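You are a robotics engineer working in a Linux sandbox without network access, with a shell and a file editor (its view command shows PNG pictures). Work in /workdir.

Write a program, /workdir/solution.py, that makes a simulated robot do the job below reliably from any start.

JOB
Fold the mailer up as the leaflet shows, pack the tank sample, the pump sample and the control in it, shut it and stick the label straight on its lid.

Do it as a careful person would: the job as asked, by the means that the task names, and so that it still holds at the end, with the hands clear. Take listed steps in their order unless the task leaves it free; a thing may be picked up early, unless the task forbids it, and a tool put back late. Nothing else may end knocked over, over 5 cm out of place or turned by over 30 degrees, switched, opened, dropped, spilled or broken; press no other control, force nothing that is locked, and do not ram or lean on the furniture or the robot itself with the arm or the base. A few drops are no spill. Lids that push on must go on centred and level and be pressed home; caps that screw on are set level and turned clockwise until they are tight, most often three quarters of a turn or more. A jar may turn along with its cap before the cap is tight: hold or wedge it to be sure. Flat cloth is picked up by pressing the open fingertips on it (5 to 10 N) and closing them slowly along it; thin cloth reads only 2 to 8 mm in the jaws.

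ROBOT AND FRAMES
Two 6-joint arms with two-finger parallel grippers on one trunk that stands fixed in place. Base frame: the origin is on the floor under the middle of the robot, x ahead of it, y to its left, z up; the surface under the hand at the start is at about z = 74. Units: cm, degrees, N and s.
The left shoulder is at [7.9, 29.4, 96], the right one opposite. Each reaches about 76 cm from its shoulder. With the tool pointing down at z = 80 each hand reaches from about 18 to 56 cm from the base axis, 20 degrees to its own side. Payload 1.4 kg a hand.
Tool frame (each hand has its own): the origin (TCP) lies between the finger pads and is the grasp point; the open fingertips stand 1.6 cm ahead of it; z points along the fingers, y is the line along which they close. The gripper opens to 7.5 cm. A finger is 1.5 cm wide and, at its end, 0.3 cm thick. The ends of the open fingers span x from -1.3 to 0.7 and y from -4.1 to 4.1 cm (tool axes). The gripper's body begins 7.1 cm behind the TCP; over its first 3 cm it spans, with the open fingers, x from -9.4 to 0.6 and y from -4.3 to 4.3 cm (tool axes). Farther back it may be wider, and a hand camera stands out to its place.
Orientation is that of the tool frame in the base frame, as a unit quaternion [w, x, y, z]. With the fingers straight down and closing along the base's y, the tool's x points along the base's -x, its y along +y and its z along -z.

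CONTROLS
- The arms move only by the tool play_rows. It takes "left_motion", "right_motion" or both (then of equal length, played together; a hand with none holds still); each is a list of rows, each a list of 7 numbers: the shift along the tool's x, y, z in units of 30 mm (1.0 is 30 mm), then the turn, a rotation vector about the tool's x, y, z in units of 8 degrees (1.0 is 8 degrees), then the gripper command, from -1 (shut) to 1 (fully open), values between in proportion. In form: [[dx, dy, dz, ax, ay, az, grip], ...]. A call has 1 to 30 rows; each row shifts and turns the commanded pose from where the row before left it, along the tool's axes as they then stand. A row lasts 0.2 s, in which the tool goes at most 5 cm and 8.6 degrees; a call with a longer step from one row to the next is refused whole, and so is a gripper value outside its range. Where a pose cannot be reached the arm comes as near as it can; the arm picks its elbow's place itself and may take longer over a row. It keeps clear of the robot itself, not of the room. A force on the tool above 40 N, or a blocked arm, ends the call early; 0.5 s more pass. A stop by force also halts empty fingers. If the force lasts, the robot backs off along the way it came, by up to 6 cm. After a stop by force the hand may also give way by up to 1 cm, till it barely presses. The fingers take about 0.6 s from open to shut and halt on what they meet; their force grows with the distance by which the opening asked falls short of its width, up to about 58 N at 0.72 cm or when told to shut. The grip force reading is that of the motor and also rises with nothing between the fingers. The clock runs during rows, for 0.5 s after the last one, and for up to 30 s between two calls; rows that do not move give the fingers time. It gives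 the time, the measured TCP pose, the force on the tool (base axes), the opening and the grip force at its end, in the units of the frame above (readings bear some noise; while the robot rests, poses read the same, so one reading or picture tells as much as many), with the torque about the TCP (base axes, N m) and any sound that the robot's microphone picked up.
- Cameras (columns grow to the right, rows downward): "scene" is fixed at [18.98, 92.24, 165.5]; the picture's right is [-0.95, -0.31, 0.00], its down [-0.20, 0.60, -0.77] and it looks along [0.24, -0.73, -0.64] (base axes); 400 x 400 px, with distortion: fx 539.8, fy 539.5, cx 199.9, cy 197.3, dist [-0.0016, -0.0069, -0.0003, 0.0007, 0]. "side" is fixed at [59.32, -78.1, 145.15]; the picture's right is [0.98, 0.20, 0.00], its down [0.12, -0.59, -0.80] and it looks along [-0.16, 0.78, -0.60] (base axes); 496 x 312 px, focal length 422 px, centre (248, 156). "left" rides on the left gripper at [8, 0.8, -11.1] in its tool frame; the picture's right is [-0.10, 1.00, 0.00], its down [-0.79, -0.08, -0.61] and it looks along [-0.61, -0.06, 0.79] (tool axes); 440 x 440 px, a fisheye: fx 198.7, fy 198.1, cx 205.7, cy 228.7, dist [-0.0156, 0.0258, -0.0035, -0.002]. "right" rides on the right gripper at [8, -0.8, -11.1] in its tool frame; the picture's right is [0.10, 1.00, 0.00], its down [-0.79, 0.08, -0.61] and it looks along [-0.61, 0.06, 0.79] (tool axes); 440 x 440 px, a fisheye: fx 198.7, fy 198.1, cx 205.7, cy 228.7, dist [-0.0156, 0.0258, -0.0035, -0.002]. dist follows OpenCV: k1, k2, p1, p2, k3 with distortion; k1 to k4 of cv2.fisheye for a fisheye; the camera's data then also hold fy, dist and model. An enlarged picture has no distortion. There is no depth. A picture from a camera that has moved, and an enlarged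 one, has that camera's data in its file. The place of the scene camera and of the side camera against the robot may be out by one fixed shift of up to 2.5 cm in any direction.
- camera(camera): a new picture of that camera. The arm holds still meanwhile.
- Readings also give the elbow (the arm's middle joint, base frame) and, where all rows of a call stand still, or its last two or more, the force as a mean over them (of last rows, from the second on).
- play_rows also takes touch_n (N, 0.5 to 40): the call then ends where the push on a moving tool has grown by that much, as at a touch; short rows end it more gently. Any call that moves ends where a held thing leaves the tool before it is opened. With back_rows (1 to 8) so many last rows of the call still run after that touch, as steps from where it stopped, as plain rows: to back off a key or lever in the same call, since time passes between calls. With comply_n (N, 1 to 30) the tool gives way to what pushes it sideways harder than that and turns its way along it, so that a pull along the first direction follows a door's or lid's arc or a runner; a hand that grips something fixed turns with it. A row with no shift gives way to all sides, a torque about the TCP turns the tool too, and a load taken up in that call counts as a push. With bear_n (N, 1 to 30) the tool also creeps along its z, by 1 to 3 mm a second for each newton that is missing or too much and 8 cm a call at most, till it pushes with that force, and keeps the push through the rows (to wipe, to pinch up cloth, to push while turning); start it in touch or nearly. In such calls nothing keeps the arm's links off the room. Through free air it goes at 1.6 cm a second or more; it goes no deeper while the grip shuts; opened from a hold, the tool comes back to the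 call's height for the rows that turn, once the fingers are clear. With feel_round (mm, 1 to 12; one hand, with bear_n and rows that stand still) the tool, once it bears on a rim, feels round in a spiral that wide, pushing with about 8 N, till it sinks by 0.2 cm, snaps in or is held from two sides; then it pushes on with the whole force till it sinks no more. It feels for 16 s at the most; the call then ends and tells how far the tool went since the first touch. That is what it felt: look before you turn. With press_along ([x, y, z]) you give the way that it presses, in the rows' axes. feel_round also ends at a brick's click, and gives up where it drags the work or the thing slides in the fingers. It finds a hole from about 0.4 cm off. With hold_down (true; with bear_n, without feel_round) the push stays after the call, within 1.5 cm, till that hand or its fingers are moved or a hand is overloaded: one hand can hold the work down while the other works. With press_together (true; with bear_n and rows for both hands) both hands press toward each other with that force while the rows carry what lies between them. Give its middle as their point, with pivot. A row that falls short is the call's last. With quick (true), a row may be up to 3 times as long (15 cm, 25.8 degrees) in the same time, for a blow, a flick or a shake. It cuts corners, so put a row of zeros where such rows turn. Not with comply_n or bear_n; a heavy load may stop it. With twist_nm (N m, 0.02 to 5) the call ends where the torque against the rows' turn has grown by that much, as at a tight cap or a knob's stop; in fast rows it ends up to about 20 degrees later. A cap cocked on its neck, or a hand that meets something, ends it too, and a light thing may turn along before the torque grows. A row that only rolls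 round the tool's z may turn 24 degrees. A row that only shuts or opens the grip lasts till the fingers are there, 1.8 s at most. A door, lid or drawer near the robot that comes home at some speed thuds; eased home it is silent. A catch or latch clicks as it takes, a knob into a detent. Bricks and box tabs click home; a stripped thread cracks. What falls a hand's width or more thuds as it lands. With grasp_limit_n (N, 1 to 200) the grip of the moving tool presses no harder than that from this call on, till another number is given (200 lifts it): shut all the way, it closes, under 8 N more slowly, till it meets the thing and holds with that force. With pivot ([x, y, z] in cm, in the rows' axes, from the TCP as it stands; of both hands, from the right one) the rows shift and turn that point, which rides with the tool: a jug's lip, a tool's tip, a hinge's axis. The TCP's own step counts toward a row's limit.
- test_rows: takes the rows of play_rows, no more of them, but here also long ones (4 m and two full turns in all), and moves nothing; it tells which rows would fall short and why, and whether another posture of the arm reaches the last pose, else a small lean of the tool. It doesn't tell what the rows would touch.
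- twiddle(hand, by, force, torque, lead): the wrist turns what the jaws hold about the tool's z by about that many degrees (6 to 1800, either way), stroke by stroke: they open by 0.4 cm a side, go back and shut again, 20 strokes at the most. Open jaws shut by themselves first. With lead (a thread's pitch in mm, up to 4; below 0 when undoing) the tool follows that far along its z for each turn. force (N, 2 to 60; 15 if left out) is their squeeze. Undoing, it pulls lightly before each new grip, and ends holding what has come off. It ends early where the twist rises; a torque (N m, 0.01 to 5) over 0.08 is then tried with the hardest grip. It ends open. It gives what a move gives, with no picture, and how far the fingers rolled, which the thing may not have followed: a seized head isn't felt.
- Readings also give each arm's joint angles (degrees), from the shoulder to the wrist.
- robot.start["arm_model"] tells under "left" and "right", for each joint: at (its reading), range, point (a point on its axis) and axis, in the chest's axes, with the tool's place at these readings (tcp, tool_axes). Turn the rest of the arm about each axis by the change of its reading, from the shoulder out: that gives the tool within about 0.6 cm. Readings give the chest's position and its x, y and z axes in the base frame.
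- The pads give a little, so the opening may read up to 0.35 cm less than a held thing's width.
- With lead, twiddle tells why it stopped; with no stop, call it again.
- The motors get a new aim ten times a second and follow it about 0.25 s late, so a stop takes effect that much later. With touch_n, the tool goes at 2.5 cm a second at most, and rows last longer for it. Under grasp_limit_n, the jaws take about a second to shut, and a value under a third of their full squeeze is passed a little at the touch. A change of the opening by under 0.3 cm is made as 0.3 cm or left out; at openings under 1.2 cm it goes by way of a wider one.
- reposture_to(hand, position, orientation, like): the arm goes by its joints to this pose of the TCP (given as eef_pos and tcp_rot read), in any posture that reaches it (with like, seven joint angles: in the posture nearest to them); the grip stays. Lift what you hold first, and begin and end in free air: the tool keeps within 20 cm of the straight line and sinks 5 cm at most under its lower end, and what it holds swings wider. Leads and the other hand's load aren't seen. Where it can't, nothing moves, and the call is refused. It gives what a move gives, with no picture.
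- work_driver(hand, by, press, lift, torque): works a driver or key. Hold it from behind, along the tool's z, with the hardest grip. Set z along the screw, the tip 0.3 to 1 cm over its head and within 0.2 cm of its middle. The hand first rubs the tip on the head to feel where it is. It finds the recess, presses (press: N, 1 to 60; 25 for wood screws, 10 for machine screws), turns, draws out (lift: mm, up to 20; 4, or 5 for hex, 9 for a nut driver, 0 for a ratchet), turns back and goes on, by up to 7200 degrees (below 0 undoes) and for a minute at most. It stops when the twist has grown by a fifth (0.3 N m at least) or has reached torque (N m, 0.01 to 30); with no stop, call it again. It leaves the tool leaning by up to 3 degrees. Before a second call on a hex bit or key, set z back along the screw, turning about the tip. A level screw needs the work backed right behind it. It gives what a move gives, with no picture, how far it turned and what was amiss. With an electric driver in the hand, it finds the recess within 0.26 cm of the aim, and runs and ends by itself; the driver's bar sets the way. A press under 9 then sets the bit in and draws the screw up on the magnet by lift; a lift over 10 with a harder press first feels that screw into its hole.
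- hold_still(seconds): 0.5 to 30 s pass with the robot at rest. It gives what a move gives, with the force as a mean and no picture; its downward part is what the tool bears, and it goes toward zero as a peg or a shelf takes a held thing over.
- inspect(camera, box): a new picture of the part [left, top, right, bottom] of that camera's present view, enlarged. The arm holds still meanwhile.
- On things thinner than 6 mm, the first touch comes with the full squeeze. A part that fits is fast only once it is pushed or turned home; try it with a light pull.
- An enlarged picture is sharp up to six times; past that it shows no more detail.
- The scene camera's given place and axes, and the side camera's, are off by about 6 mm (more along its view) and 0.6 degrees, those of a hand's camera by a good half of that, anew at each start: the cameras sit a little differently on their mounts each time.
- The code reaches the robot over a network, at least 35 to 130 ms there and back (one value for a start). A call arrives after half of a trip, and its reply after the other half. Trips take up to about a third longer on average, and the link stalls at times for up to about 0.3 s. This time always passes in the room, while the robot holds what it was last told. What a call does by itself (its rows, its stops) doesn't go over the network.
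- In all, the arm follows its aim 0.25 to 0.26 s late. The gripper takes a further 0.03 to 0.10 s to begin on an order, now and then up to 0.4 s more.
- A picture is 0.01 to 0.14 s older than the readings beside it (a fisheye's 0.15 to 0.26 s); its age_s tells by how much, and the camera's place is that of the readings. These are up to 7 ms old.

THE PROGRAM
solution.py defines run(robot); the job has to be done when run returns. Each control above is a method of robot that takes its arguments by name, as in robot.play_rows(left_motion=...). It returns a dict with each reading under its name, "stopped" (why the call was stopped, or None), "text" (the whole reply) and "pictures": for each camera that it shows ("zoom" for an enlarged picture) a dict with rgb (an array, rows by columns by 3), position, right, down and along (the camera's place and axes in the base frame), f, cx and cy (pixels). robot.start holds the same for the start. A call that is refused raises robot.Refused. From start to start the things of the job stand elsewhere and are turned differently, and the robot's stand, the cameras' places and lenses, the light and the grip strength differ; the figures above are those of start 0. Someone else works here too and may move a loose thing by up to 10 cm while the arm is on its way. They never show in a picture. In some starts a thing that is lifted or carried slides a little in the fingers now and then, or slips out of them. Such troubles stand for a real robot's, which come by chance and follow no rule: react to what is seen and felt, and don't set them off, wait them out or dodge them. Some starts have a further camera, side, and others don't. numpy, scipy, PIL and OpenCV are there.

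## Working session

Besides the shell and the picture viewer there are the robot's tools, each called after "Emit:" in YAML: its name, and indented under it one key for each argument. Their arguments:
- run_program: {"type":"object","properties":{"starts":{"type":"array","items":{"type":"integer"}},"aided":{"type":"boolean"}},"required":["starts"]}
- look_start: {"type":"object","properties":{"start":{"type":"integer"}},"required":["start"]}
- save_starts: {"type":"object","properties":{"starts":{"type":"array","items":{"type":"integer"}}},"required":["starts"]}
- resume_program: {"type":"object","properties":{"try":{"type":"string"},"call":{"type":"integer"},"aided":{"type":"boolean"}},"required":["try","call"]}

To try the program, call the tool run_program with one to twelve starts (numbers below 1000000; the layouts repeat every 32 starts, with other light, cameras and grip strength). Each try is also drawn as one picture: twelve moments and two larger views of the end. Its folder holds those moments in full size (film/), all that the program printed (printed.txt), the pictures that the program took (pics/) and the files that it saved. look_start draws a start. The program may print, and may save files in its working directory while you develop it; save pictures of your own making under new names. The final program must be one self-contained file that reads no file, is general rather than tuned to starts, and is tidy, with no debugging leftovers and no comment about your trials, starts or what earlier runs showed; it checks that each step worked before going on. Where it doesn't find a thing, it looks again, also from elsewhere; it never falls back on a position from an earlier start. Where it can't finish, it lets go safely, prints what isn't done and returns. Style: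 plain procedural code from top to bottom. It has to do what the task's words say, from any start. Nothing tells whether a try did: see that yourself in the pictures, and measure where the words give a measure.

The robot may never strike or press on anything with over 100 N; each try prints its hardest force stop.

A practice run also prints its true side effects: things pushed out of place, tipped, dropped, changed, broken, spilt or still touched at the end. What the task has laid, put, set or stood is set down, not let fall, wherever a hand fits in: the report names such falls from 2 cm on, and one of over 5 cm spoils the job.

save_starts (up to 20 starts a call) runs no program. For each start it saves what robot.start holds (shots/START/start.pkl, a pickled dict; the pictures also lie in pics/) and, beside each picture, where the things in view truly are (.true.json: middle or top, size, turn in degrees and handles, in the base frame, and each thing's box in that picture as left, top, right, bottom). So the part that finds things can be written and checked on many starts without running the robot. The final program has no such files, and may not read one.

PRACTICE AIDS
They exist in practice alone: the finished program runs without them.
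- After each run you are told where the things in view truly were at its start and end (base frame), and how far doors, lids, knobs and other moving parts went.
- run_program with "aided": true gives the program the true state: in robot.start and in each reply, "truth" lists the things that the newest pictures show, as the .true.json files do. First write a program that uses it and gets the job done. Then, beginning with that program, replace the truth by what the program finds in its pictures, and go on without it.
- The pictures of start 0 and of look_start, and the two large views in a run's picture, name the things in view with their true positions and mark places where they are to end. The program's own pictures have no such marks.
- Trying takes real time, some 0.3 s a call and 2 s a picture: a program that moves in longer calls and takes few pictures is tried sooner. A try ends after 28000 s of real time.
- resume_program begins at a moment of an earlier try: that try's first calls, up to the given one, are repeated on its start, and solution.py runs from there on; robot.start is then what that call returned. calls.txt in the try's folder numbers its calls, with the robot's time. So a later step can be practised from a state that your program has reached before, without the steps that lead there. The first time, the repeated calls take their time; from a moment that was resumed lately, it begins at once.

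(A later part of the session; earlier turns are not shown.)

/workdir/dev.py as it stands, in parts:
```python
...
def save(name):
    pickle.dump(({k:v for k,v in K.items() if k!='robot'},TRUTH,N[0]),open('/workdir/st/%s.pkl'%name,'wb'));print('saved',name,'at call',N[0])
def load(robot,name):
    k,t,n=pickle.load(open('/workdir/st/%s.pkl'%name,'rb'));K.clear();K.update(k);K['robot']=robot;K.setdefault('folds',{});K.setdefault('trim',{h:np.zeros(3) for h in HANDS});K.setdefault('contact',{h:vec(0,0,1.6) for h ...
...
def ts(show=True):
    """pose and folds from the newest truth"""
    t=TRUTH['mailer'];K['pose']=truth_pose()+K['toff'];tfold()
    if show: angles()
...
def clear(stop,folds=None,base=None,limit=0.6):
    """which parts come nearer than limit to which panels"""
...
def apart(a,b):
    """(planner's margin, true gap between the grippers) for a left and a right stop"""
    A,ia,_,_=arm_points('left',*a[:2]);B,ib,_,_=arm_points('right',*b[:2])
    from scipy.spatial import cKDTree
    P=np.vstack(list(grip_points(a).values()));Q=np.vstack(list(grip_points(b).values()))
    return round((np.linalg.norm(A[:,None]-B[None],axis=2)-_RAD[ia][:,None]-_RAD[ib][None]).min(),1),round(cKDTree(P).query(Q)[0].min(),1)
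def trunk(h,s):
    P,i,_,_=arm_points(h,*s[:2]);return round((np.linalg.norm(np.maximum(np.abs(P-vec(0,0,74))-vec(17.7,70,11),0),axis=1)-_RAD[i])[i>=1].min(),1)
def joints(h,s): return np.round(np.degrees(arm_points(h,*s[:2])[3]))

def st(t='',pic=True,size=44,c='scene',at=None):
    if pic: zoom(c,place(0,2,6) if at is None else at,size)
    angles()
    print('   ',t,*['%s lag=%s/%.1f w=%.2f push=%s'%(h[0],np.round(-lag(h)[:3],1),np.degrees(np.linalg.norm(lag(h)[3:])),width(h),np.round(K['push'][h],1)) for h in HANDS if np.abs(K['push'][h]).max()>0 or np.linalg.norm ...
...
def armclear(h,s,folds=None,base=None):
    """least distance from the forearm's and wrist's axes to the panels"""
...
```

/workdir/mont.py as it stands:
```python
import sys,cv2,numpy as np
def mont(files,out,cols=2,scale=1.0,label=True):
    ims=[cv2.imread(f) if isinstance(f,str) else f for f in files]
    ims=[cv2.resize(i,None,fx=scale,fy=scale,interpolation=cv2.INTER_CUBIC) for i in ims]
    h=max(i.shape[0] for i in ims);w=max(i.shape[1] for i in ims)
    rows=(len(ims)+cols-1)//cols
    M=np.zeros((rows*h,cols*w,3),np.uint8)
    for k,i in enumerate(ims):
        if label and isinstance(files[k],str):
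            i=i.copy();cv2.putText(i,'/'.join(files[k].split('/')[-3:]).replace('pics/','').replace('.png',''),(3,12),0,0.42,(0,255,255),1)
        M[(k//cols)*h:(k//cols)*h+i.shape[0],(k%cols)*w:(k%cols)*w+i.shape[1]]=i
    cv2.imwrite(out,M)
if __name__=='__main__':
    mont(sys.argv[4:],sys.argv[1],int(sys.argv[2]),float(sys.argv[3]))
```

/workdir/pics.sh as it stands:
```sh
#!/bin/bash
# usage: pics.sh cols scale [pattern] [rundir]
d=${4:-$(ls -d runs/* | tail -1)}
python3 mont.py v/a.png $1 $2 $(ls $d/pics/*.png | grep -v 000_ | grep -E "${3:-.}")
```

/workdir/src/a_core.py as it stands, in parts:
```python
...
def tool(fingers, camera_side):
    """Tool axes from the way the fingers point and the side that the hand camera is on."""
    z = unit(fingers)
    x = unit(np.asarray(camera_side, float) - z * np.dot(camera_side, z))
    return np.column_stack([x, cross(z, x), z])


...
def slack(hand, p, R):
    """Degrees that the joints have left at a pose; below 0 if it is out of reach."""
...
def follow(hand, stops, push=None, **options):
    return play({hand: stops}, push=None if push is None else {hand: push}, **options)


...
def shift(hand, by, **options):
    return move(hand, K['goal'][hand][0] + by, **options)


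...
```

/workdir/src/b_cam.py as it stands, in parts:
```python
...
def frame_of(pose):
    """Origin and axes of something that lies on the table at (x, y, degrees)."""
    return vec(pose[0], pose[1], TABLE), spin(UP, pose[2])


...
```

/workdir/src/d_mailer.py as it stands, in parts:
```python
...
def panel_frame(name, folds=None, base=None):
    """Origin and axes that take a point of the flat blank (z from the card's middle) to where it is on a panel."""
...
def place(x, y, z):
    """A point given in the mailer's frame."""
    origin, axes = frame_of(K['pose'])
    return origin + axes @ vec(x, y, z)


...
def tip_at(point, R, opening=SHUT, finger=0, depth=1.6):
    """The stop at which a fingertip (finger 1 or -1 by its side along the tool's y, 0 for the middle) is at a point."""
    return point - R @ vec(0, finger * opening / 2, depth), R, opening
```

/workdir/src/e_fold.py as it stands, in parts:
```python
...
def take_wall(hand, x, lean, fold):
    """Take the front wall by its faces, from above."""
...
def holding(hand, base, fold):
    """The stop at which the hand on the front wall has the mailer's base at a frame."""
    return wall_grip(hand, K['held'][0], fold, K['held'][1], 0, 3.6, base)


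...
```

Emit:
resume_program:
  try: "030_start29"
  call: 58
  aided: true

```text
start 29: the program ran to its end; ended at 126 s after 29 calls; force stops 0; side effects: none; picture: runs/039_start29/film.png
truly, at the start (base frame, cm): mailer middle [39.6, -6.9, 74.1], turned -90.0 degrees; tank sample middle [58.1, 24.5, 75.7], turned -67.0 degrees; mailer inside top [40.0, -6.9, 74.3], turned -90.0 degrees; pump sample middle [47.1, 17.0, 75.7], turned -46.0 degrees; control middle [58.3, 9.7, 75.7], turned 124.0 degrees; label middle [48.1, -35.8, 81.5], turned -74.0 degrees; mailer right outer wall middle [39.6, -18.6, 74.1], turned to -0.0 degrees (shut 90.0, open 0.0); mailer right front ear middle [31.7, -17.6, 74.1], turned to -0.0 degrees (shut 90.0, open 0.0); mailer right wall top middle [39.6, -21.9, 74.1], turned to -0.0 degrees (shut 90.0, open 0.0); red lead middle [38.4, 56.0, 74.2]; mailer right inner wall middle [39.6, -25.0, 74.1], turned to -0.0 degrees (shut 90.0, open 0.0); white lead middle [38.4, 44.0, 74.2]; mailer front wall middle [31.6, -6.9, 74.1], turned to 0.0 degrees (shut 90.0, open 0.0); mailer right back ear middle [47.5, -17.6, 74.1], turned to 0.0 degrees (shut 90.0, open 0.0); mailer back wall middle [47.7, -6.9, 74.1], turned to -0.0 degrees (shut 90.0, open 0.0); red plug middle [50.4, 53.8, 74.6], turned -90.0 degrees
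truly, at the end (base frame, cm): mailer middle [42.3, -1.2, 74.2], turned -87.0 degrees; tank sample middle [58.1, 24.5, 75.7], turned -67.0 degrees; mailer inside top [42.7, -1.2, 74.3], turned -87.0 degrees; pump sample middle [49.7, 18.7, 75.7], turned -42.0 degrees; control middle [58.3, 9.7, 75.7], turned 124.0 degrees; label middle [48.1, -35.8, 81.5], turned -74.0 degrees; mailer left lid wing middle [51.0, 9.0, 84.2], turned to -1.0 degrees (shut 90.0, open 0.0); mailer left back ear middle [47.9, 9.8, 76.7], turned to -1.1 degrees (shut 90.0, open 0.0); mailer left inner wall middle [41.3, 16.9, 74.2], turned to -0.0 degrees (shut 90.0, open 0.0); mailer left wall top middle [41.5, 13.7, 74.2], turned to 1.7 degrees (shut 90.0, open 0.0); mailer left outer wall middle [41.7, 10.5, 74.2], turned to -0.1 degrees (shut 90.0, open 0.0); mailer right front ear middle [36.8, -12.3, 76.7], turned to -0.8 degrees (shut 90.0, open 0.0); mailer left front ear middle [35.6, 9.2, 76.8], turned to -0.8 degrees (shut 90.0, open 0.0); mailer lid middle [51.5, -0.8, 84.1], turned to -0.4 degrees (shut 90.0, open 0.0); mailer back wall middle [48.5, -0.9, 76.9], turned to 67.9 degrees (shut 90.0, open 0.0); mailer right inner wall middle [43.2, -19.3, 74.4], turned to 1.2 degrees (shut 90.0, open 0.0)
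truly, parts that move: mailer right outer wall turns from 90 (shut) to 0 (open) degrees: -0 at the start, -0 to 2.7 on the way, 0.8 at the end; mailer right front ear turns from 90 (shut) to 0 (open) degrees: -0 at the start, -3.3 to 0.2 on the way, -0.8 at the end; mailer right wall top turns from 90 (shut) to 0 (open) degrees: -0 at the start, -0.1 to 11.8 on the way, 1.3 at the end; mailer right inner wall turns from 90 (shut) to 0 (open) degrees: -0 at the start, -0 to 9.1 on the way, 1.2 at the end; mailer front wall turns from 90 (shut) to 0 (open) degrees: 0 at the start, 0 to 136.9 on the way, 71.1 at the end; mailer right back ear turns from 90 (shut) to 0 (open) degrees: 0 at the start, 0 to 1.4 on the way, 1.4 at the end; mailer back wall turns from 90 (shut) to 0 (open) degrees: -0 at the start, -0.4 to 136.2 on the way, 67.9 at the end; mailer left front ear turns from 90 (shut) to 0 (open) degrees: 0 at the start, -0.9 to 0 on the way, -0.8 at the end
 r lag=[0.8 -0.1 0.3]/2.4 w=0.20 push=[0 0 0 0 0 0]
saved clamped at call 72
   T#74 [39.2, -1.4, 81.6] -76.0 44 Router=2 Rfrontear=-3 Rwalltop=2 ~Rinner=9 front=137 ~Rbackear=1 back=11 Lbackear=3 lid=-1 Llidwing=2
    p1 l lag=[0.3 0.6 -0.3]/1.4 w=0.23 push=[0 0 0 0 0 0] r lag=[0.1 -0.2 0.1]/0.7 w=0.23 push=[0 0 0 0 0 0]
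   T#75 [41.9, -1.3, 76.4] -91.0 19 Router=3 Rfrontear=-1 Rwalltop=1 ~Rinner=9 front=104 ~Rbackear=1 back=32 Lbackear=3 lid=-1 Llidwing=3
    p2 l lag=[-0.2 -0.5 1.6]/3.1 w=0.23 push=[0 0 0 0 0 0] r lag=[0.1 -1 -0.5]/2.4 w=0.20 push=[0 0 0 0 0 0]
   T#77 [41.5, -1.0, 75.3] -90.0 12 Rwalltop=1 ~Rinner=9 front=94 ~Rbackear=1 back=60 Louter=3 Lbackear=1 Lwalltop=16 Linner=10 ~lid=-1 Llidwing=2
    p3 l lag=[-0.2 -0.2 1.6]/2.8 w=0.23 push=[0 0 0 0 0 0] r lag=[-0.3 -1 0.1]/2.4 w=0.20 push=[0 0 0 0 0 0]
   T#78 [41.7, -1.1, 75.3] -90.0 13 ~Rwalltop=1 ~Rinner=9 front=72 ~Rbackear=1 back=60 Louter=3 Lwalltop=14 Linner=9 lid=-1 Llidwing=2
    free l lag=[-0.2 -0.3 1.6]/2.8 w=0.23 push=[0 0 0 0 0 0] r lag=[0 -0.1 -0.1]/0.6 w=3.00 push=[0 0 0 0 0 0]
   T#79 [41.7, -1.0, 74.1] -88.0 0 ~Rwalltop=1 ~Rinner=9 front=72 ~Rbackear=1 back=95 Lbackear=-1 Lwalltop=2 lid=-1 Rlidwing=1
    100 l lag=[-0.9 0 -0.6]/4.0 w=0.23 push=[0 0 -5 0 0 0] r lag=[0 -0.1 -0.1]/0.6 w=3.00 push=[0 0 0 0 0 0]
   T#80 [42.2, -1.1, 74.3] -89.0 1 ~Rwalltop=1 ~Rinner=9 front=71 ~Rbackear=1 back=116 Louter=1 Lwalltop=2 lid=-1 Rlidwing=1
    120 l lag=[-0.9 -0.1 -0.5]/3.5 w=0.23 push=[0 0 -5 0 0 0] r lag=[0 -0.1 -0.1]/0.6 w=3.00 push=[0 0 0 0 0 0]
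   T#82 [43.3, -1.1, 74.2] -90.0 0 ~Rwalltop=1 ~Rinner=9 front=71 ~Rbackear=1 back=129 Lwalltop=2 Rlidwing=1
    132 l lag=[-0.7 -0.2 -0.4]/2.5 w=0.23 push=[0 0 -5 0 0 0] r lag=[0 -0.1 -0.1]/0.6 w=3.00 push=[0 0 0 0 0 0]
   T#84 [43.5, -1.1, 74.4] -90.0 1 ~Rwalltop=1 ~Rinner=9 front=71 ~Rbackear=1 back=136 Lwalltop=2 Rlidwing=1 Llidwing=1
    142 l lag=[-0.5 -0.2 0]/2.8 w=0.23 push=[0 0 -5 0 0 0] r lag=[0 -0.1 -0.1]/0.6 w=3.00 push=[0 0 0 0 0 0]
   T#85 [42.3, -1.2, 74.5] -87.0 2 ~Rwalltop=1 ~Rinner=9 front=71 ~Rbackear=1 back=77 Lbackear=-3 Lwalltop=2 ~Rlidwing=1 Llidwing=-1
    back l lag=[0 -0.2 0.2]/0.3 w=0.23 push=[0 0 0 0 0 0] r lag=[0 -0.1 -0.1]/0.6 w=3.00 push=[0 0 0 0 0 0]
   T#87 [42.3, -1.2, 74.2] -87.0 0 ~Rwalltop=1 Rinner=1 ~front=71 ~Rbackear=1 back=68 Lbackear=-1 Lwalltop=2 ~Rlidwing=1 Llidwing=-1
    done l lag=[0.2 -0.1 0.3]/0.2 w=4.03 push=[0 0 0 0 0 0] r lag=[0 0 -0.1]/0.5 w=3.00 push=[0 0 0 0 0 0]
saved walls at call 87
```

```bash
cd /workdir; cat $(ls -d runs/* | tail -1)/printed.txt | head -14; ./pics.sh 6 0.62
```

```text
   T#59 [42.6, -6.8, 74.2] -90.0 0 front=51
   T#65 [40.1, -0.1, 79.8] -62.0 23 Router=3 Rwalltop=12 Rinner=9 front=66 Rbackear=1
    rolled r lag=[0.9 -0.1 0.3]/2.5 w=0.20 push=[0 0 0 0 0 0]
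   T#69 [40.1, -0.1, 79.7] -62.0 23 Router=3 Rwalltop=12 ~Rinner=9 front=66 ~Rbackear=1
    forked l lag=[0.3 0.5 -0.3]/0.7 w=5.02 push=[0 0 0 0 0 0] r lag=[0.8 -0.1 0.3]/2.4 w=0.20 push=[0 0 0 0 0 0]
   T#72 [40.1, -0.1, 79.7] -62.0 23 Router=3 Rwalltop=12 ~Rinner=9 front=66 ~Rbackear=1 Lbackear=3 lid=-2 Llidwing=2
    clamped l lag=[0.2 0.4 0]/0.8 w=0.23 push=[0 0 0 0 0 0] r lag=[0.8 -0.1 0.3]/2.4 w=0.20 push=[0 0 0 0 0 0]
saved clamped at call 72
   T#74 [39.2, -1.4, 81.6] -76.0 44 Router=2 Rfrontear=-3 Rwalltop=2 ~Rinner=9 front=137 ~Rbackear=1 back=11 Lbackear=3 lid=-1 Llidwing=2
    p1 l lag=[0.3 0.6 -0.3]/1.4 w=0.23 push=[0 0 0 0 0 0] r lag=[0.1 -0.2 0.1]/0.7 w=0.23 push=[0 0 0 0 0 0]
   T#75 [41.9, -1.3, 76.4] -91.0 19 Router=3 Rfrontear=-1 Rwalltop=1 ~Rinner=9 front=104 ~Rbackear=1 back=32 Lbackear=3 lid=-1 Llidwing=3
    p2 l lag=[-0.2 -0.5 1.6]/3.1 w=0.23 push=[0 0 0 0 0 0] r lag=[0.1 -1 -0.5]/2.4 w=0.20 push=[0 0 0 0 0 0]
   T#77 [41.5, -1.0, 75.3] -90.0 12 Rwalltop=1 ~Rinner=9 front=94 ~Rbackear=1 back=60 Louter=3 Lbackear=1 Lwalltop=16 Linner=10 ~lid=-1 Llidwing=2
    p3 l lag=[-0.2 -0.2 1.6]/2.8 w=0.23 push=[0 0 0 0 0 0] r lag=[-0.3 -1 0.1]/2.4 w=0.20 push=[0 0 0 0 0 0]
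```

View /workdir/v/a.png

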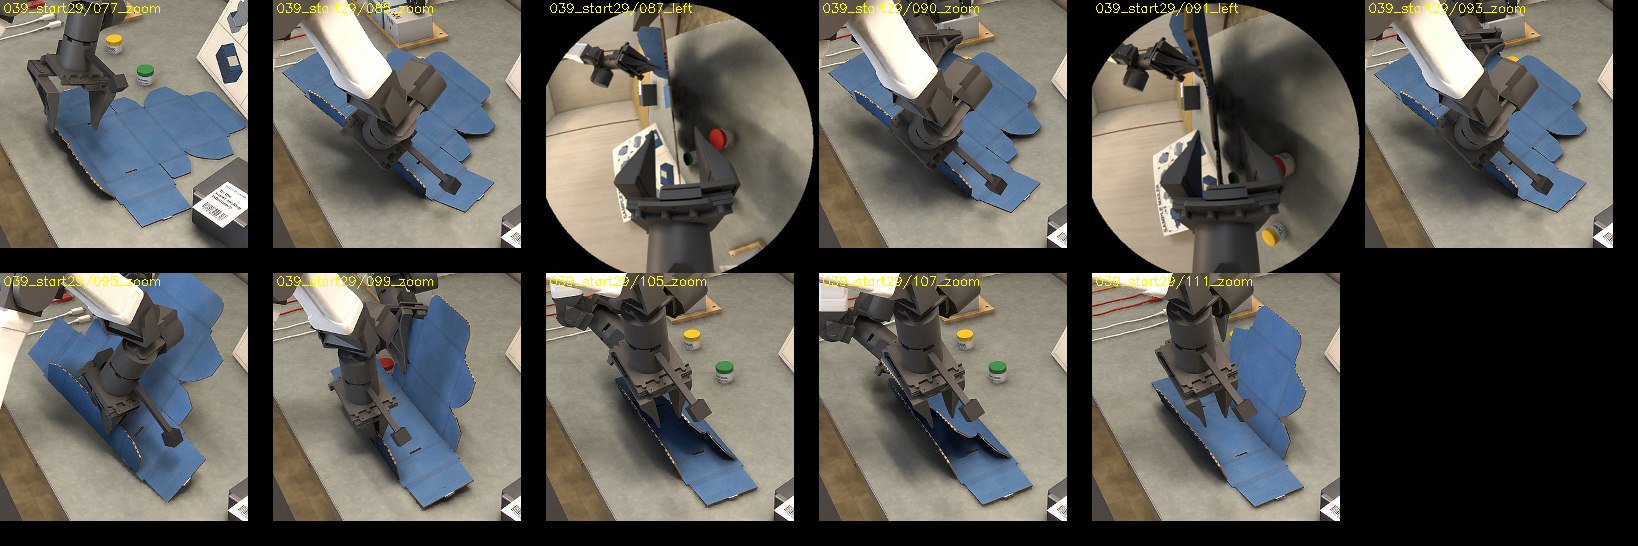

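```bash
cd /workdir; cat >> src/e_fold.py <<'E'


def ear_stop(hand, wall, fold, gap=0.0):
    """The stop at which a shut fingertip touches an ear from outside at a fold."""
    side, name = ACROSS[hand], f'{hand} {wall} ear'
    toward = 1 if wall == 'back' else -1
    origin, axes = panel_frame(name, {name: fold})
    tilt = toward * np.interp(fold, (60, 150), (0, 14 if wall == 'back' else 8))
    R = tool(way(-side * sin(42), sin(tilt), -cos(42)), way(-side, 0, 0))
    lead = 0.65 * max(0, axes[:, 2] @ R[:, 0]) + 0.45 * abs(axes[:, 2] @ R[:, 1])
    point = origin + axes @ vec(side * 11.9, toward * 7.1, -CARD / 2 - lead - gap)
    point[2] = TABLE + 1.9
    return tip_at(point, R)
E
cat > planC.py <<'E'
from dev import *
load(None,'walls');ts();K['folds']['front']=88;K['held']=(-5,25)
a=holding('left',frame_of(K['pose']),88);print(slack('left',*a[:2]),joints('left',a))
for wall in('back','front'):
  for f,g in((0,1.2),(0,0),(45,0),(90,0),(120,0),(155,0)):
    s=ear_stop('right',wall,f,g);print(wall,f,'%.0f'%slack('right',*s[:2]),apart(a,s),trunk('right',s),armclear('right',s),clear(s,{'right %s ear'%wall:f},limit=0.7))
E
python3 planC.py | sed 's/np.float64//g'
cat > solution.py <<'E'
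import sys; sys.path.insert(0,'/workdir')
from dev import *
def run(robot):
    load(robot,'walls');ts()
    follow('right',[(place(22,-6,16),ear_stop('right','back',0)[1],SHUT)])
    shift('left',8*UP)
    take_wall('left',-5,25,K['folds']['front']+3);st('taken',False)
    follow('left',[holding('left',frame_of(K['pose']),88)],push=-14*UP,rest=1);st('held');ts(False);save('heldL')
    for wall in('back','front'):
        p,R,w=ear_stop('right',wall,0,1.3)
        assert follow('right',[(p-7*R[:,2]+5*UP,R,w),(p-6*R[:,2],R,w),(p,R,w)],speed=2.5);st('at',False)
        for f0,f1 in((0,45),(45,90),(90,125),(125,155)):
            n=panel_frame('right %s ear'%wall,{'right %s ear'%wall:f1})[1][:,2]
            assert follow('right',[ear_stop('right',wall,f) for f in np.linspace(f0,f1,4)[1:]],speed=1,rest=1,push=n*(1+f1/80));st(str(f1),f1 in(90,155))
        assert follow('right',[ear_stop('right',wall,f) for f in (135,115,95,75)],speed=1,push=0)
        p,R,w=ear_stop('right',wall,75,1);follow('right',[(p-8*R[:,2],R,w)]);st('free')
    save('earsR')
E
```

```text
   T#87 [42.3, -1.2, 74.2] -87.0 0 ~Rwalltop=1 Rinner=1 ~front=71 ~Rbackear=1 back=68 Lbackear=-1 Lwalltop=2 ~Rlidwing=1 Llidwing=-1
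54.368930818538956 [38 34 109 19 72 -49]
back 0 28 ((16.5), (15.4)) 28.0 (10.7, 'right inner') ['fm-right back ear 0.2']
back 0 28 ((16.2), (14.9)) 26.9 (10.4, 'right inner') ['fp-right back ear 0.0', 'fm-right back ear 0.0']
back 45 28 ((15.1), (13.5)) 24.5 (10.1, 'right inner') ['fp-right back ear 0.5', 'fm-right back ear 0.3']
back 90 22 ((11.8), (10.3)) 22.0 (9.7, 'right inner') ['fp-right back ear 0.0', 'fm-right back ear 0.0']
back 120 19 ((9.6), (8.2)) 21.0 (9.8, 'right inner') ['fp-right back ear 0.0', 'fm-right back ear 0.0', 'body-right inner 0.6']
back 155 16 ((7.6), (6.2)) 20.2 (8.9, 'right back ear') ['fp-right back ear 0.0', 'fm-right back ear 0.0', 'body-right inner 0.4']
front 0 28 ((14.5), (13.0)) 13.2 (10.4, 'right inner') []
front 0 28 ((14.3), (13.0)) 14.5 (10.2, 'right inner') ['fp-right front ear 0.0', 'fm-right front ear 0.4']
front 45 27 ((13.7), (12.6)) 16.9 (10.1, 'right inner') ['fp-right front ear 0.2', 'fm-right front ear 0.4']
front 90 22 ((11.5), (10.2)) 18.8 (9.6, 'right inner') ['fp-right front ear 0.0', 'fm-right front ear 0.0']
front 120 18 ((9.9), (8.5)) 19.0 (9.3, 'right front ear') ['fp-right front ear 0.2', 'fm-right front ear 0.1']
front 155 14 ((8.1), (6.7)) 17.9 (7.6, 'right front ear') ['fp-right front ear 0.4', 'fm-right front ear 0.2']
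```

Emit:
resume_program:
  try: "039_start29"
  call: 87
  aided: true

```text
start 29: the program crashed; ended at 137 s after 8 calls; force stops 0; side effects: lab box front is still touched; picture: runs/040_start29/film.png
truly, at the start (base frame, cm): mailer middle [39.6, -6.9, 74.1], turned -90.0 degrees; tank sample middle [58.1, 24.5, 75.7], turned -67.0 degrees; mailer inside top [40.0, -6.9, 74.3], turned -90.0 degrees; pump sample middle [47.1, 17.0, 75.7], turned -46.0 degrees; control middle [58.3, 9.7, 75.7], turned 124.0 degrees; label middle [48.1, -35.8, 81.5], turned -74.0 degrees; mailer right outer wall middle [39.6, -18.6, 74.1], turned to -0.0 degrees (shut 90.0, open 0.0); mailer right front ear middle [31.7, -17.6, 74.1], turned to -0.0 degrees (shut 90.0, open 0.0); mailer right wall top middle [39.6, -21.9, 74.1], turned to -0.0 degrees (shut 90.0, open 0.0); red lead middle [38.4, 56.0, 74.2]; mailer right inner wall middle [39.6, -25.0, 74.1], turned to -0.0 degrees (shut 90.0, open 0.0); white lead middle [38.4, 44.0, 74.2]; mailer front wall middle [31.6, -6.9, 74.1], turned to 0.0 degrees (shut 90.0, open 0.0); mailer right back ear middle [47.5, -17.6, 74.1], turned to 0.0 degrees (shut 90.0, open 0.0); mailer back wall middle [47.7, -6.9, 74.1], turned to -0.0 degrees (shut 90.0, open 0.0); red plug middle [50.4, 53.8, 74.6], turned -90.0 degrees
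truly, at the end (base frame, cm): mailer middle [44.2, 0.8, 74.8], turned -87.0 degrees; tank sample middle [58.1, 24.5, 75.7], turned -67.0 degrees; mailer inside top [44.6, 0.9, 74.9], turned -87.0 degrees; pump sample middle [50.2, 17.9, 75.7], turned -64.0 degrees; control middle [61.5, 9.0, 75.7], turned 118.0 degrees; label middle [48.1, -35.8, 81.5], turned -74.0 degrees; mailer front wall middle [38.7, 0.5, 77.0], turned to 89.6 degrees (shut 90.0, open 0.0); mailer left front ear middle [38.2, 11.3, 76.9], turned to 0.8 degrees (shut 90.0, open 0.0); mailer left outer wall middle [43.5, 12.6, 74.8], turned to 1.7 degrees (shut 90.0, open 0.0); mailer right front ear middle [39.4, -10.2, 76.9], turned to 0.2 degrees (shut 90.0, open 0.0); mailer back wall middle [52.2, 1.3, 75.9], turned to 3.6 degrees (shut 90.0, open 0.0); mailer left wall top middle [43.3, 15.8, 74.9], turned to 0.1 degrees (shut 90.0, open 0.0); mailer right outer wall middle [44.9, -10.9, 74.8], turned to 1.2 degrees (shut 90.0, open 0.0); mailer left back ear middle [51.4, 12.0, 75.9], turned to 0.2 degrees (shut 90.0, open 0.0); mailer left inner wall middle [43.1, 18.9, 75.0], turned to 0.3 degrees (shut 90.0, open 0.0); mailer right wall top middle [45.0, -14.1, 74.9], turned to 0.9 degrees (shut 90.0, open 0.0)
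truly, parts that move: mailer right outer wall turns from 90 (shut) to 0 (open) degrees: -0 at the start, -0 to 1.2 on the way, 1.2 at the end; mailer right front ear turns from 90 (shut) to 0 (open) degrees: -0 at the start, -0 to 0.2 on the way, 0.2 at the end; mailer right wall top turns from 90 (shut) to 0 (open) degrees: -0 at the start, -0.1 to 1.1 on the way, 0.9 at the end; mailer right inner wall turns from 90 (shut) to 0 (open) degrees: -0 at the start, -0 to 1.1 on the way, 0.9 at the end; mailer front wall turns from 90 (shut) to 0 (open) degrees: 0 at the start, 0 to 90.8 on the way, 89.6 at the end; mailer right back ear turns from 90 (shut) to 0 (open) degrees: 0 at the start, 0 to 1.3 on the way, 1.2 at the end; mailer back wall turns from 90 (shut) to 0 (open) degrees: -0 at the start, -0 to 5.8 on the way, 3.6 at the end; mailer left front ear turns from 90 (shut) to 0 (open) degrees: 0 at the start, 0 to 0.8 on the way, 0.8 at the end
   T#87 [42.3, -1.2, 74.2] -87.0 0 ~Rwalltop=1 Rinner=1 ~front=71 ~Rbackear=1 back=68 Lbackear=-1 Lwalltop=2 ~Rlidwing=1 Llidwing=-1
   ! 88 right hand out of reach, approached as far as the arm can: row 7 (row 7: joint 6 at its end (1 is at the shoulder); short by 0.4 cm and 7.0 degrees)
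   T#92 [44.2, 0.9, 74.8] -87.0 7 front=77 ~Rbackear=1 back=3 Louter=2 ~lid=2 ~Rlidwing=1
    taken l lag=[1.4 -0.8 1.2]/4.1 w=0.26 push=[0 0 0 0 0 0] r lag=[0 0 0]/0.1 w=0.00 push=[0 0 0 0 0 0]
   T#94 [44.2, 0.8, 74.8] -87.0 7 Router=1 front=90 Rbackear=1 back=4 Louter=2 ~lid=2 ~Rlidwing=1
    held l lag=[1.5 -0.7 1.2]/4.2 w=0.26 push=[0 0 -14 0 0 0] r lag=[0 0 0]/0.1 w=0.00 push=[0 0 0 0 0 0]
saved heldL at call 94
   ! 95 right hand out of reach, approached as far as the arm can: row 1 (row 1: joint 6 at its end (1 is at the shoulder); short by 1.0 cm and 7.0 degrees)
Traceback (most recent call last):
  File "solution.py", line 11, in run
    assert follow('right',[(p-7*R[:,2]+5*UP,R,w),(p-6*R[:,2],R,w),(p,R,w)],speed=2.5);st('at',False)
           ~~~~~~^^^^^^^^^^^^^^^^^^^^^^^^^^^^^^^^^^^^^^^^^^^^^^^^^^^^^^^^^^^^^^^^^^^^
AssertionError
```

```bash
cd /workdir; cat $(ls -d runs/* | tail -1)/printed.txt | head -14; ./pics.sh 4 0.8
```

```text
   T#87 [42.3, -1.2, 74.2] -87.0 0 ~Rwalltop=1 Rinner=1 ~front=71 ~Rbackear=1 back=68 Lbackear=-1 Lwalltop=2 ~Rlidwing=1 Llidwing=-1
   ! 88 right hand out of reach, approached as far as the arm can: row 7 (row 7: joint 6 at its end (1 is at the shoulder); short by 0.4 cm and 7.0 degrees)
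   T#92 [44.2, 0.9, 74.8] -87.0 7 front=77 ~Rbackear=1 back=3 Louter=2 ~lid=2 ~Rlidwing=1
    taken l lag=[1.4 -0.8 1.2]/4.1 w=0.26 push=[0 0 0 0 0 0] r lag=[0 0 0]/0.1 w=0.00 push=[0 0 0 0 0 0]
   T#94 [44.2, 0.8, 74.8] -87.0 7 Router=1 front=90 Rbackear=1 back=4 Louter=2 ~lid=2 ~Rlidwing=1
    held l lag=[1.5 -0.7 1.2]/4.2 w=0.26 push=[0 0 -14 0 0 0] r lag=[0 0 0]/0.1 w=0.00 push=[0 0 0 0 0 0]
saved heldL at call 94
   ! 95 right hand out of reach, approached as far as the arm can: row 1 (row 1: joint 6 at its end (1 is at the shoulder); short by 1.0 cm and 7.0 degrees)
Traceback (most recent call last):
  File "solution.py", line 11, in run
```

View /workdir/v/a.png

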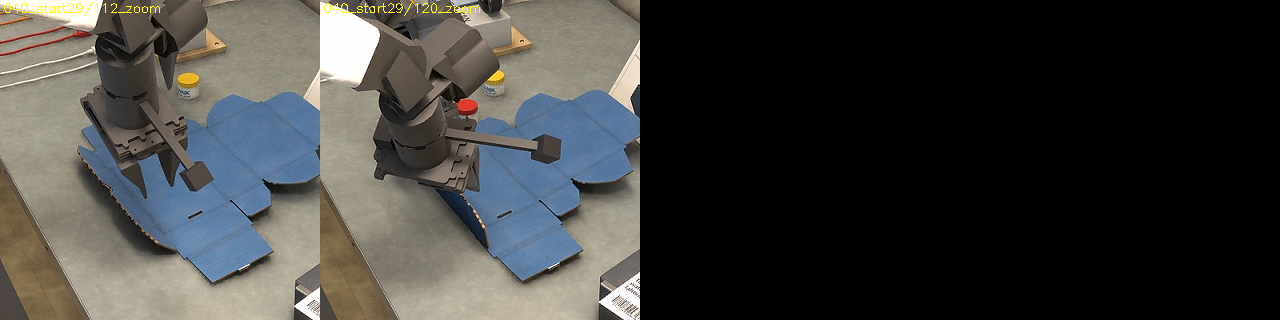

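```bash
cd /workdir; ls; wc -l src/*.py dev.py; cat src/a_core.py
```

```text
__pycache__
calan.py
calan2.py
calan3.py
dev.py
ex.py
fing.py
fitcoll.py
kin.py
lib.py
mont.py
pics
pics.sh
planB.py
planC.py
runs
shots
solution.py
src
st
st_a.pkl
start0
t_find.py
t_top.py
v
vis.py
  302 src/a_core.py
  235 src/b_cam.py
   70 src/c_survey.py
   60 src/d_mailer.py
  105 src/e_fold.py
  129 dev.py
  901 total
"""Fold a roll-end mailer, pack three sample jars in it, shut it and label it."""
import cv2
import numpy as np
from scipy.ndimage import map_coordinates
from scipy.optimize import least_squares
from scipy.spatial.transform import Rotation

HANDS = ('left', 'right')
SIDE = {'left': 1, 'right': -1}
TABLE = 74.0
UP = np.array([0.0, 0.0, 1.0])
JOINTS = [0, 1, 3, 4, 5, 6]
STIFFNESS = np.array([80, 80, 80, 17, 12, 12])
OPEN, SHUT = 7.5, 0.08

# All that the program knows: readings, commanded poses, calibration and the mailer's state.
K = {}


class Trouble(Exception):
    """A step that cannot be finished."""


# ---------------------------------------------------------------- geometry

def vec(*v):
    return np.array(v, float)


def unit(v):
    v = np.asarray(v, float)
    return v / np.linalg.norm(v)


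def cross(a, b):
    return np.array([a[1] * b[2] - a[2] * b[1], a[2] * b[0] - a[0] * b[2], a[0] * b[1] - a[1] * b[0]])


def turn(v):
    """Rotation matrix of a rotation vector."""
    return cv2.Rodrigues(np.asarray(v, float))[0]


def spin(axis, degrees):
    return turn(unit(axis) * np.radians(degrees))


def rotvec(R):
    v = vec(R[2, 1] - R[1, 2], R[0, 2] - R[2, 0], R[1, 0] - R[0, 1]) / 2
    s, c = np.linalg.norm(v), (np.trace(R) - 1) / 2
    if c < -0.9:
        return Rotation.from_matrix(R).as_rotvec()
    return v if s < 1e-9 else v * np.arctan2(s, c) / s


def angle_between(A, B):
    return np.degrees(np.linalg.norm(rotvec(A.T @ B)))


def wrap(degrees):
    return (degrees + 180) % 360 - 180


def sin(degrees):
    return np.sin(np.radians(degrees))


def cos(degrees):
    return np.cos(np.radians(degrees))


def tool(fingers, camera_side):
    """Tool axes from the way the fingers point and the side that the hand camera is on."""
    z = unit(fingers)
    x = unit(np.asarray(camera_side, float) - z * np.dot(camera_side, z))
    return np.column_stack([x, cross(z, x), z])


# ---------------------------------------------------------------- arm model

def read_arm(model, chest):
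    u, _, v = np.linalg.svd(np.array(model['tool_axes']).T)
    return dict(at=np.radians(model['at'])[JOINTS], range=np.radians(model['range'])[JOINTS],
                point=np.array(model['point'])[JOINTS] + chest, axis=[unit(model['axis'][j]) for j in JOINTS],
                tcp=np.array(model['tcp']) + chest, axes=u @ v)


def forward(hand, q):
    """Nominal tool pose for joint angles, with each joint's point and axis."""
    arm = K['arm'][hand]
    R, t = np.eye(3), np.zeros(3)
    points, axes = np.empty((6, 3)), np.empty((6, 3))
    for j in range(6):
        p, a = arm['point'][j], arm['axis'][j]
        points[j], axes[j] = R @ p + t, R @ a
        Q = turn(a * (q[j] - arm['at'][j]))
        t = t + R @ (p - Q @ p)
        R = R @ Q
    return R @ arm['tcp'] + t, R @ arm['axes'], points, axes


def inverse(hand, p, R, q):
    """Joint angles for a nominal pose, and by how much (cm) they miss it."""
    limits = K['arm'][hand]['range']
    for _ in range(40):
        a, A, points, axes = forward(hand, q)
        error = np.r_[p - a, 15 * rotvec(R @ A.T)]
        if np.linalg.norm(error) < 0.02:
            break
        J = np.vstack([np.cross(axes, a - points).T, 15 * axes.T])
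        step = np.linalg.solve(J.T @ J + 0.3 * np.eye(6), J.T @ error)
        new = np.clip(q + step * min(1, 0.4 / np.abs(step).max()), limits[:, 0], limits[:, 1])
        if np.abs(new - q).max() < 1e-4:
            break
        q = new
    return q, np.linalg.norm(error)


# An arm's error: joint offsets, shift and turn of its mount, give of the joints under their
# own weight, shift and turn of the hand camera. These are the values to expect and their spread.
ERROR_MEAN = np.r_[np.zeros(6), 0, 0, 0, 0, -0.018, 0, np.radians([0, 0.05, 0.1, 0.3, 0.15, 0]), np.zeros(6)]
ERROR_SPREAD = np.r_[np.radians([0.6, 0.9, 1.2, 4.5, 2.5, 2.5]), 1.2, 0.6, 0.4, 0.006, 0.012, 0.004,
                     np.radians([0.001, 0.05, 0.15, 0.2, 0.2, 0.001]), 0.35, 0.35, 0.4, 0.006, 0.006, 0.006]


def weight_torques(points, axes, p, R):
    masses = ((1.2, (points[1] + points[2]) / 2), (0.9, (points[2] + points[3]) / 2),
              (0.45, (points[3] + points[4]) / 2), (0.4, points[5]), (0.7, p + R @ vec(-4, 0, -10)))
    torques = np.zeros(6)
    for j in range(1, 6):
        arm = sum(m * (c - points[j]) for m, c in masses[j - 1:])
        torques[j] = 0.0981 * (arm[0] * axes[j][1] - arm[1] * axes[j][0])
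    return torques


def true_pose(hand, p, R, q, error=None):
    """Where the tool truly is when it reads (p, R) at joint angles q."""
    e = K['error'][hand] if error is None else error
    a, A, points, axes = forward(hand, q)
    b, B, _, _ = forward(hand, q + e[:6] + e[12:18] * weight_torques(points, axes, a, A))
    mount, foot = turn(e[9:12]), K['arm'][hand]['point'][0]
    return foot + e[6:9] + mount @ (b + p - a - foot), mount @ B @ A.T @ R


def reading_for(hand, p, R, q):
    """The reading at which the tool truly is at (p, R), with its joint angles and their miss."""
    a, A, _, _ = forward(hand, q)
    for _ in range(4):
        b, B = true_pose(hand, a, A, q)
        if np.linalg.norm(p - b) + 0.25 * angle_between(B, R) < 0.03:
            return a, A, q, 0.0
        a, A = a + p - b, R @ B.T @ A
        q, miss = inverse(hand, a, A, q)
    return a, A, q, miss


def reading(hand):
    r = K['last']
    w, x, y, z = r[hand + '_tcp_rot']
    return (np.array(r[hand + '_eef_pos'], float), Rotation.from_quat([x, y, z, w]).as_matrix(),
            np.radians(r[hand + '_joint angles'])[JOINTS])


def where(hand):
    return true_pose(hand, *reading(hand))


def width(hand):
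    return K['last'][hand + '_width']


def slack(hand, p, R):
    """Degrees that the joints have left at a pose; below 0 if it is out of reach."""
    arm = K['arm'][hand]
    foot = arm['point'][0]
    start = np.radians([-SIDE[hand] * np.degrees(np.arctan2(p[1] - foot[1], p[0] - foot[0])), 35, 100, 30, 90, 0])
    _, _, q, miss = reading_for(hand, p, R, start)
    if miss > 0.1:
        return -10 * miss
    room = np.degrees(np.minimum(q - arm['range'][:, 0], arm['range'][:, 1] - q))
    return (room - [0, 0, 12, 0, 8, 0]).min()


# ---------------------------------------------------------------- moving

def call(name, **arguments):
    reply = getattr(K['robot'], name)(**arguments)
    if 't' in reply:
        K['last'] = {key: value for key, value in reply.items() if key != 'pictures'}
    return reply


def begin(robot):
    start = robot.start
    K.clear()
    K.update(robot=robot, last=start, command={}, goal={}, push={}, trim={}, folds={}, contact={hand: vec(0, 0, 1.6) for hand in HANDS}, opening={hand: OPEN for hand in HANDS},
             arm={hand: read_arm(start['arm_model'][hand], np.array(start['chest position'])) for hand in HANDS},
             error={hand: ERROR_MEAN.copy() for hand in HANDS},
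             pose=None, lie=0, lies={}, sights=[], tips={}, mount={}, fixed={})
    for hand in HANDS:
        resume_from_reading(hand)


def resume_from_reading(hand):
    K['command'][hand] = reading(hand)
    K['goal'][hand] = where(hand)
    K['push'][hand], K['trim'][hand] = np.zeros(6), np.zeros(3)


def give(hand, q, push):
    """The shift and turn by which the soft arm has to be sent beyond a pose to push there with a force and a moment."""
    p, R, points, axes = forward(hand, q)
    bend = (np.cross(axes, p + R @ K['contact'][hand] - points) @ push[:3] / 100 + axes @ push[3:]) / STIFFNESS
    return np.r_[bend @ np.cross(axes, p - points), bend @ axes]


def play(paths, speed=4.0, turning=8.0, rest=0, push=None, **options):
    """Move hands together through equally many true poses (p, R, opening or None); speeds are per row.

    A hand's push (N) is built up on the way to the first pose and stays. Returns whether all rows ran as asked."""
    hands = list(paths)
    rows, marks = {hand: [] for hand in hands}, {hand: [] for hand in hands}
    goal, command, opening = dict(K['goal']), dict(K['command']), dict(K['opening'])
    pushed = dict(K['push'])
    push = dict(pushed, **{hand: np.r_[force, np.zeros(6)][:6] for hand, force in (push or {}).items()})

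    def add_row(hand, p, R, force):
        a, A, q = command[hand]
        b, B, q, _ = reading_for(hand, p + K['trim'][hand], R, q)
        beyond = give(hand, q, force)
        shift, twist = A.T @ (b + beyond[:3] - a), np.degrees(rotvec(A.T @ turn(beyond[3:]) @ B))
        part = min(1, 4.95 / max(np.linalg.norm(shift), 1e-6), 8.55 / max(np.linalg.norm(twist), 1e-6))
        command[hand] = a + A @ shift * part, A @ turn(np.radians(twist) * part), q
        grip = float(np.clip(opening[hand] / OPEN * 2 - 1, -1, 1))
        rows[hand].append([*(shift * part / 3).tolist(), *(twist * part / 8).tolist(), grip])
        marks[hand].append((command[hand], (p, R), opening[hand], force))

    for stops in zip(*paths.values()):
        count = 1
        for hand, (p, R, _) in zip(hands, stops):
            count = max(count, np.linalg.norm(p - goal[hand][0]) / speed, angle_between(goal[hand][1], R) / turning,
                        np.linalg.norm(push[hand] - pushed[hand]) / 5)
        count = int(np.ceil(count - 1e-6))
        for hand, (p, R, wide) in zip(hands, stops):
            a, A = goal[hand]
            opening[hand] = opening[hand] if wide is None else wide
            for f in np.arange(1, count + 1) / count:
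                K['trim'][hand] = K['trim'][hand] * np.exp(-np.linalg.norm(p - a) / count / 8)
                add_row(hand, a + (p - a) * f, A @ turn(rotvec(A.T @ R) * f), pushed[hand] + (push[hand] - pushed[hand]) * f)
            goal[hand], pushed[hand] = (p, R), push[hand]
    for hand in hands:
        rows[hand] += [[0.0] * 6 + rows[hand][-1][6:]] * rest
        marks[hand] += marks[hand][-1:] * rest
    total = len(rows[hands[0]])
    for first in range(0, total, 30):
        reply = call('play_rows', **{hand + '_motion': rows[hand][first:first + 30] for hand in hands}, **options)
        cut = bool(reply['stopped']) or 'out of reach' in reply['text']
        for hand in hands:
            K['command'][hand], K['goal'][hand], K['opening'][hand], K['push'][hand] = marks[hand][min(first + 30, total) - 1]
            if cut or 'bear_n' in options:
                resume_from_reading(hand)
        if cut:
            return False
    return True


def follow(hand, stops, push=None, **options):
    return play({hand: stops}, push=None if push is None else {hand: push}, **options)


def move(hand, p, R=None, opening=None, **options):
    return follow(hand, [(p, K['goal'][hand][1] if R is None else R, opening)], **options)


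def shift(hand, by, **options):
    return move(hand, K['goal'][hand][0] + by, **options)


def set_jaws(hand, opening, rest=2, **options):
    return move(hand, K['goal'][hand][0], None, opening, rest=rest, **options)


def settle(hand):
    """Take out what the joints' friction has left between a free hand and its goal, for the moves nearby."""
    miss = K['goal'][hand][0] - where(hand)[0]
    if np.linalg.norm(miss) < 0.8:
        K['trim'][hand] = K['trim'][hand] + miss


def lag(hand):
    """The shift and turn from where a hand is to its goal."""
    (p, R), (a, A) = K['goal'][hand], where(hand)
    return np.r_[p - a, rotvec(R @ A.T)]


def needed_push(hand, most):
    """The push that would bring a loaded hand to its goal, up to a force."""
    soft = np.column_stack([give(hand, K['command'][hand][2], load) for load in np.eye(6)])
    scale = vec(1, 1, 1, 0.05, 0.05, 0.05)
    A = soft * scale / scale[:, None]
    push = K['push'][hand] + scale * np.linalg.solve(A.T @ A + 1e-4 * np.eye(6), A.T @ (lag(hand) / scale))
    return push * min(1, most / np.linalg.norm(push[:3]))
```

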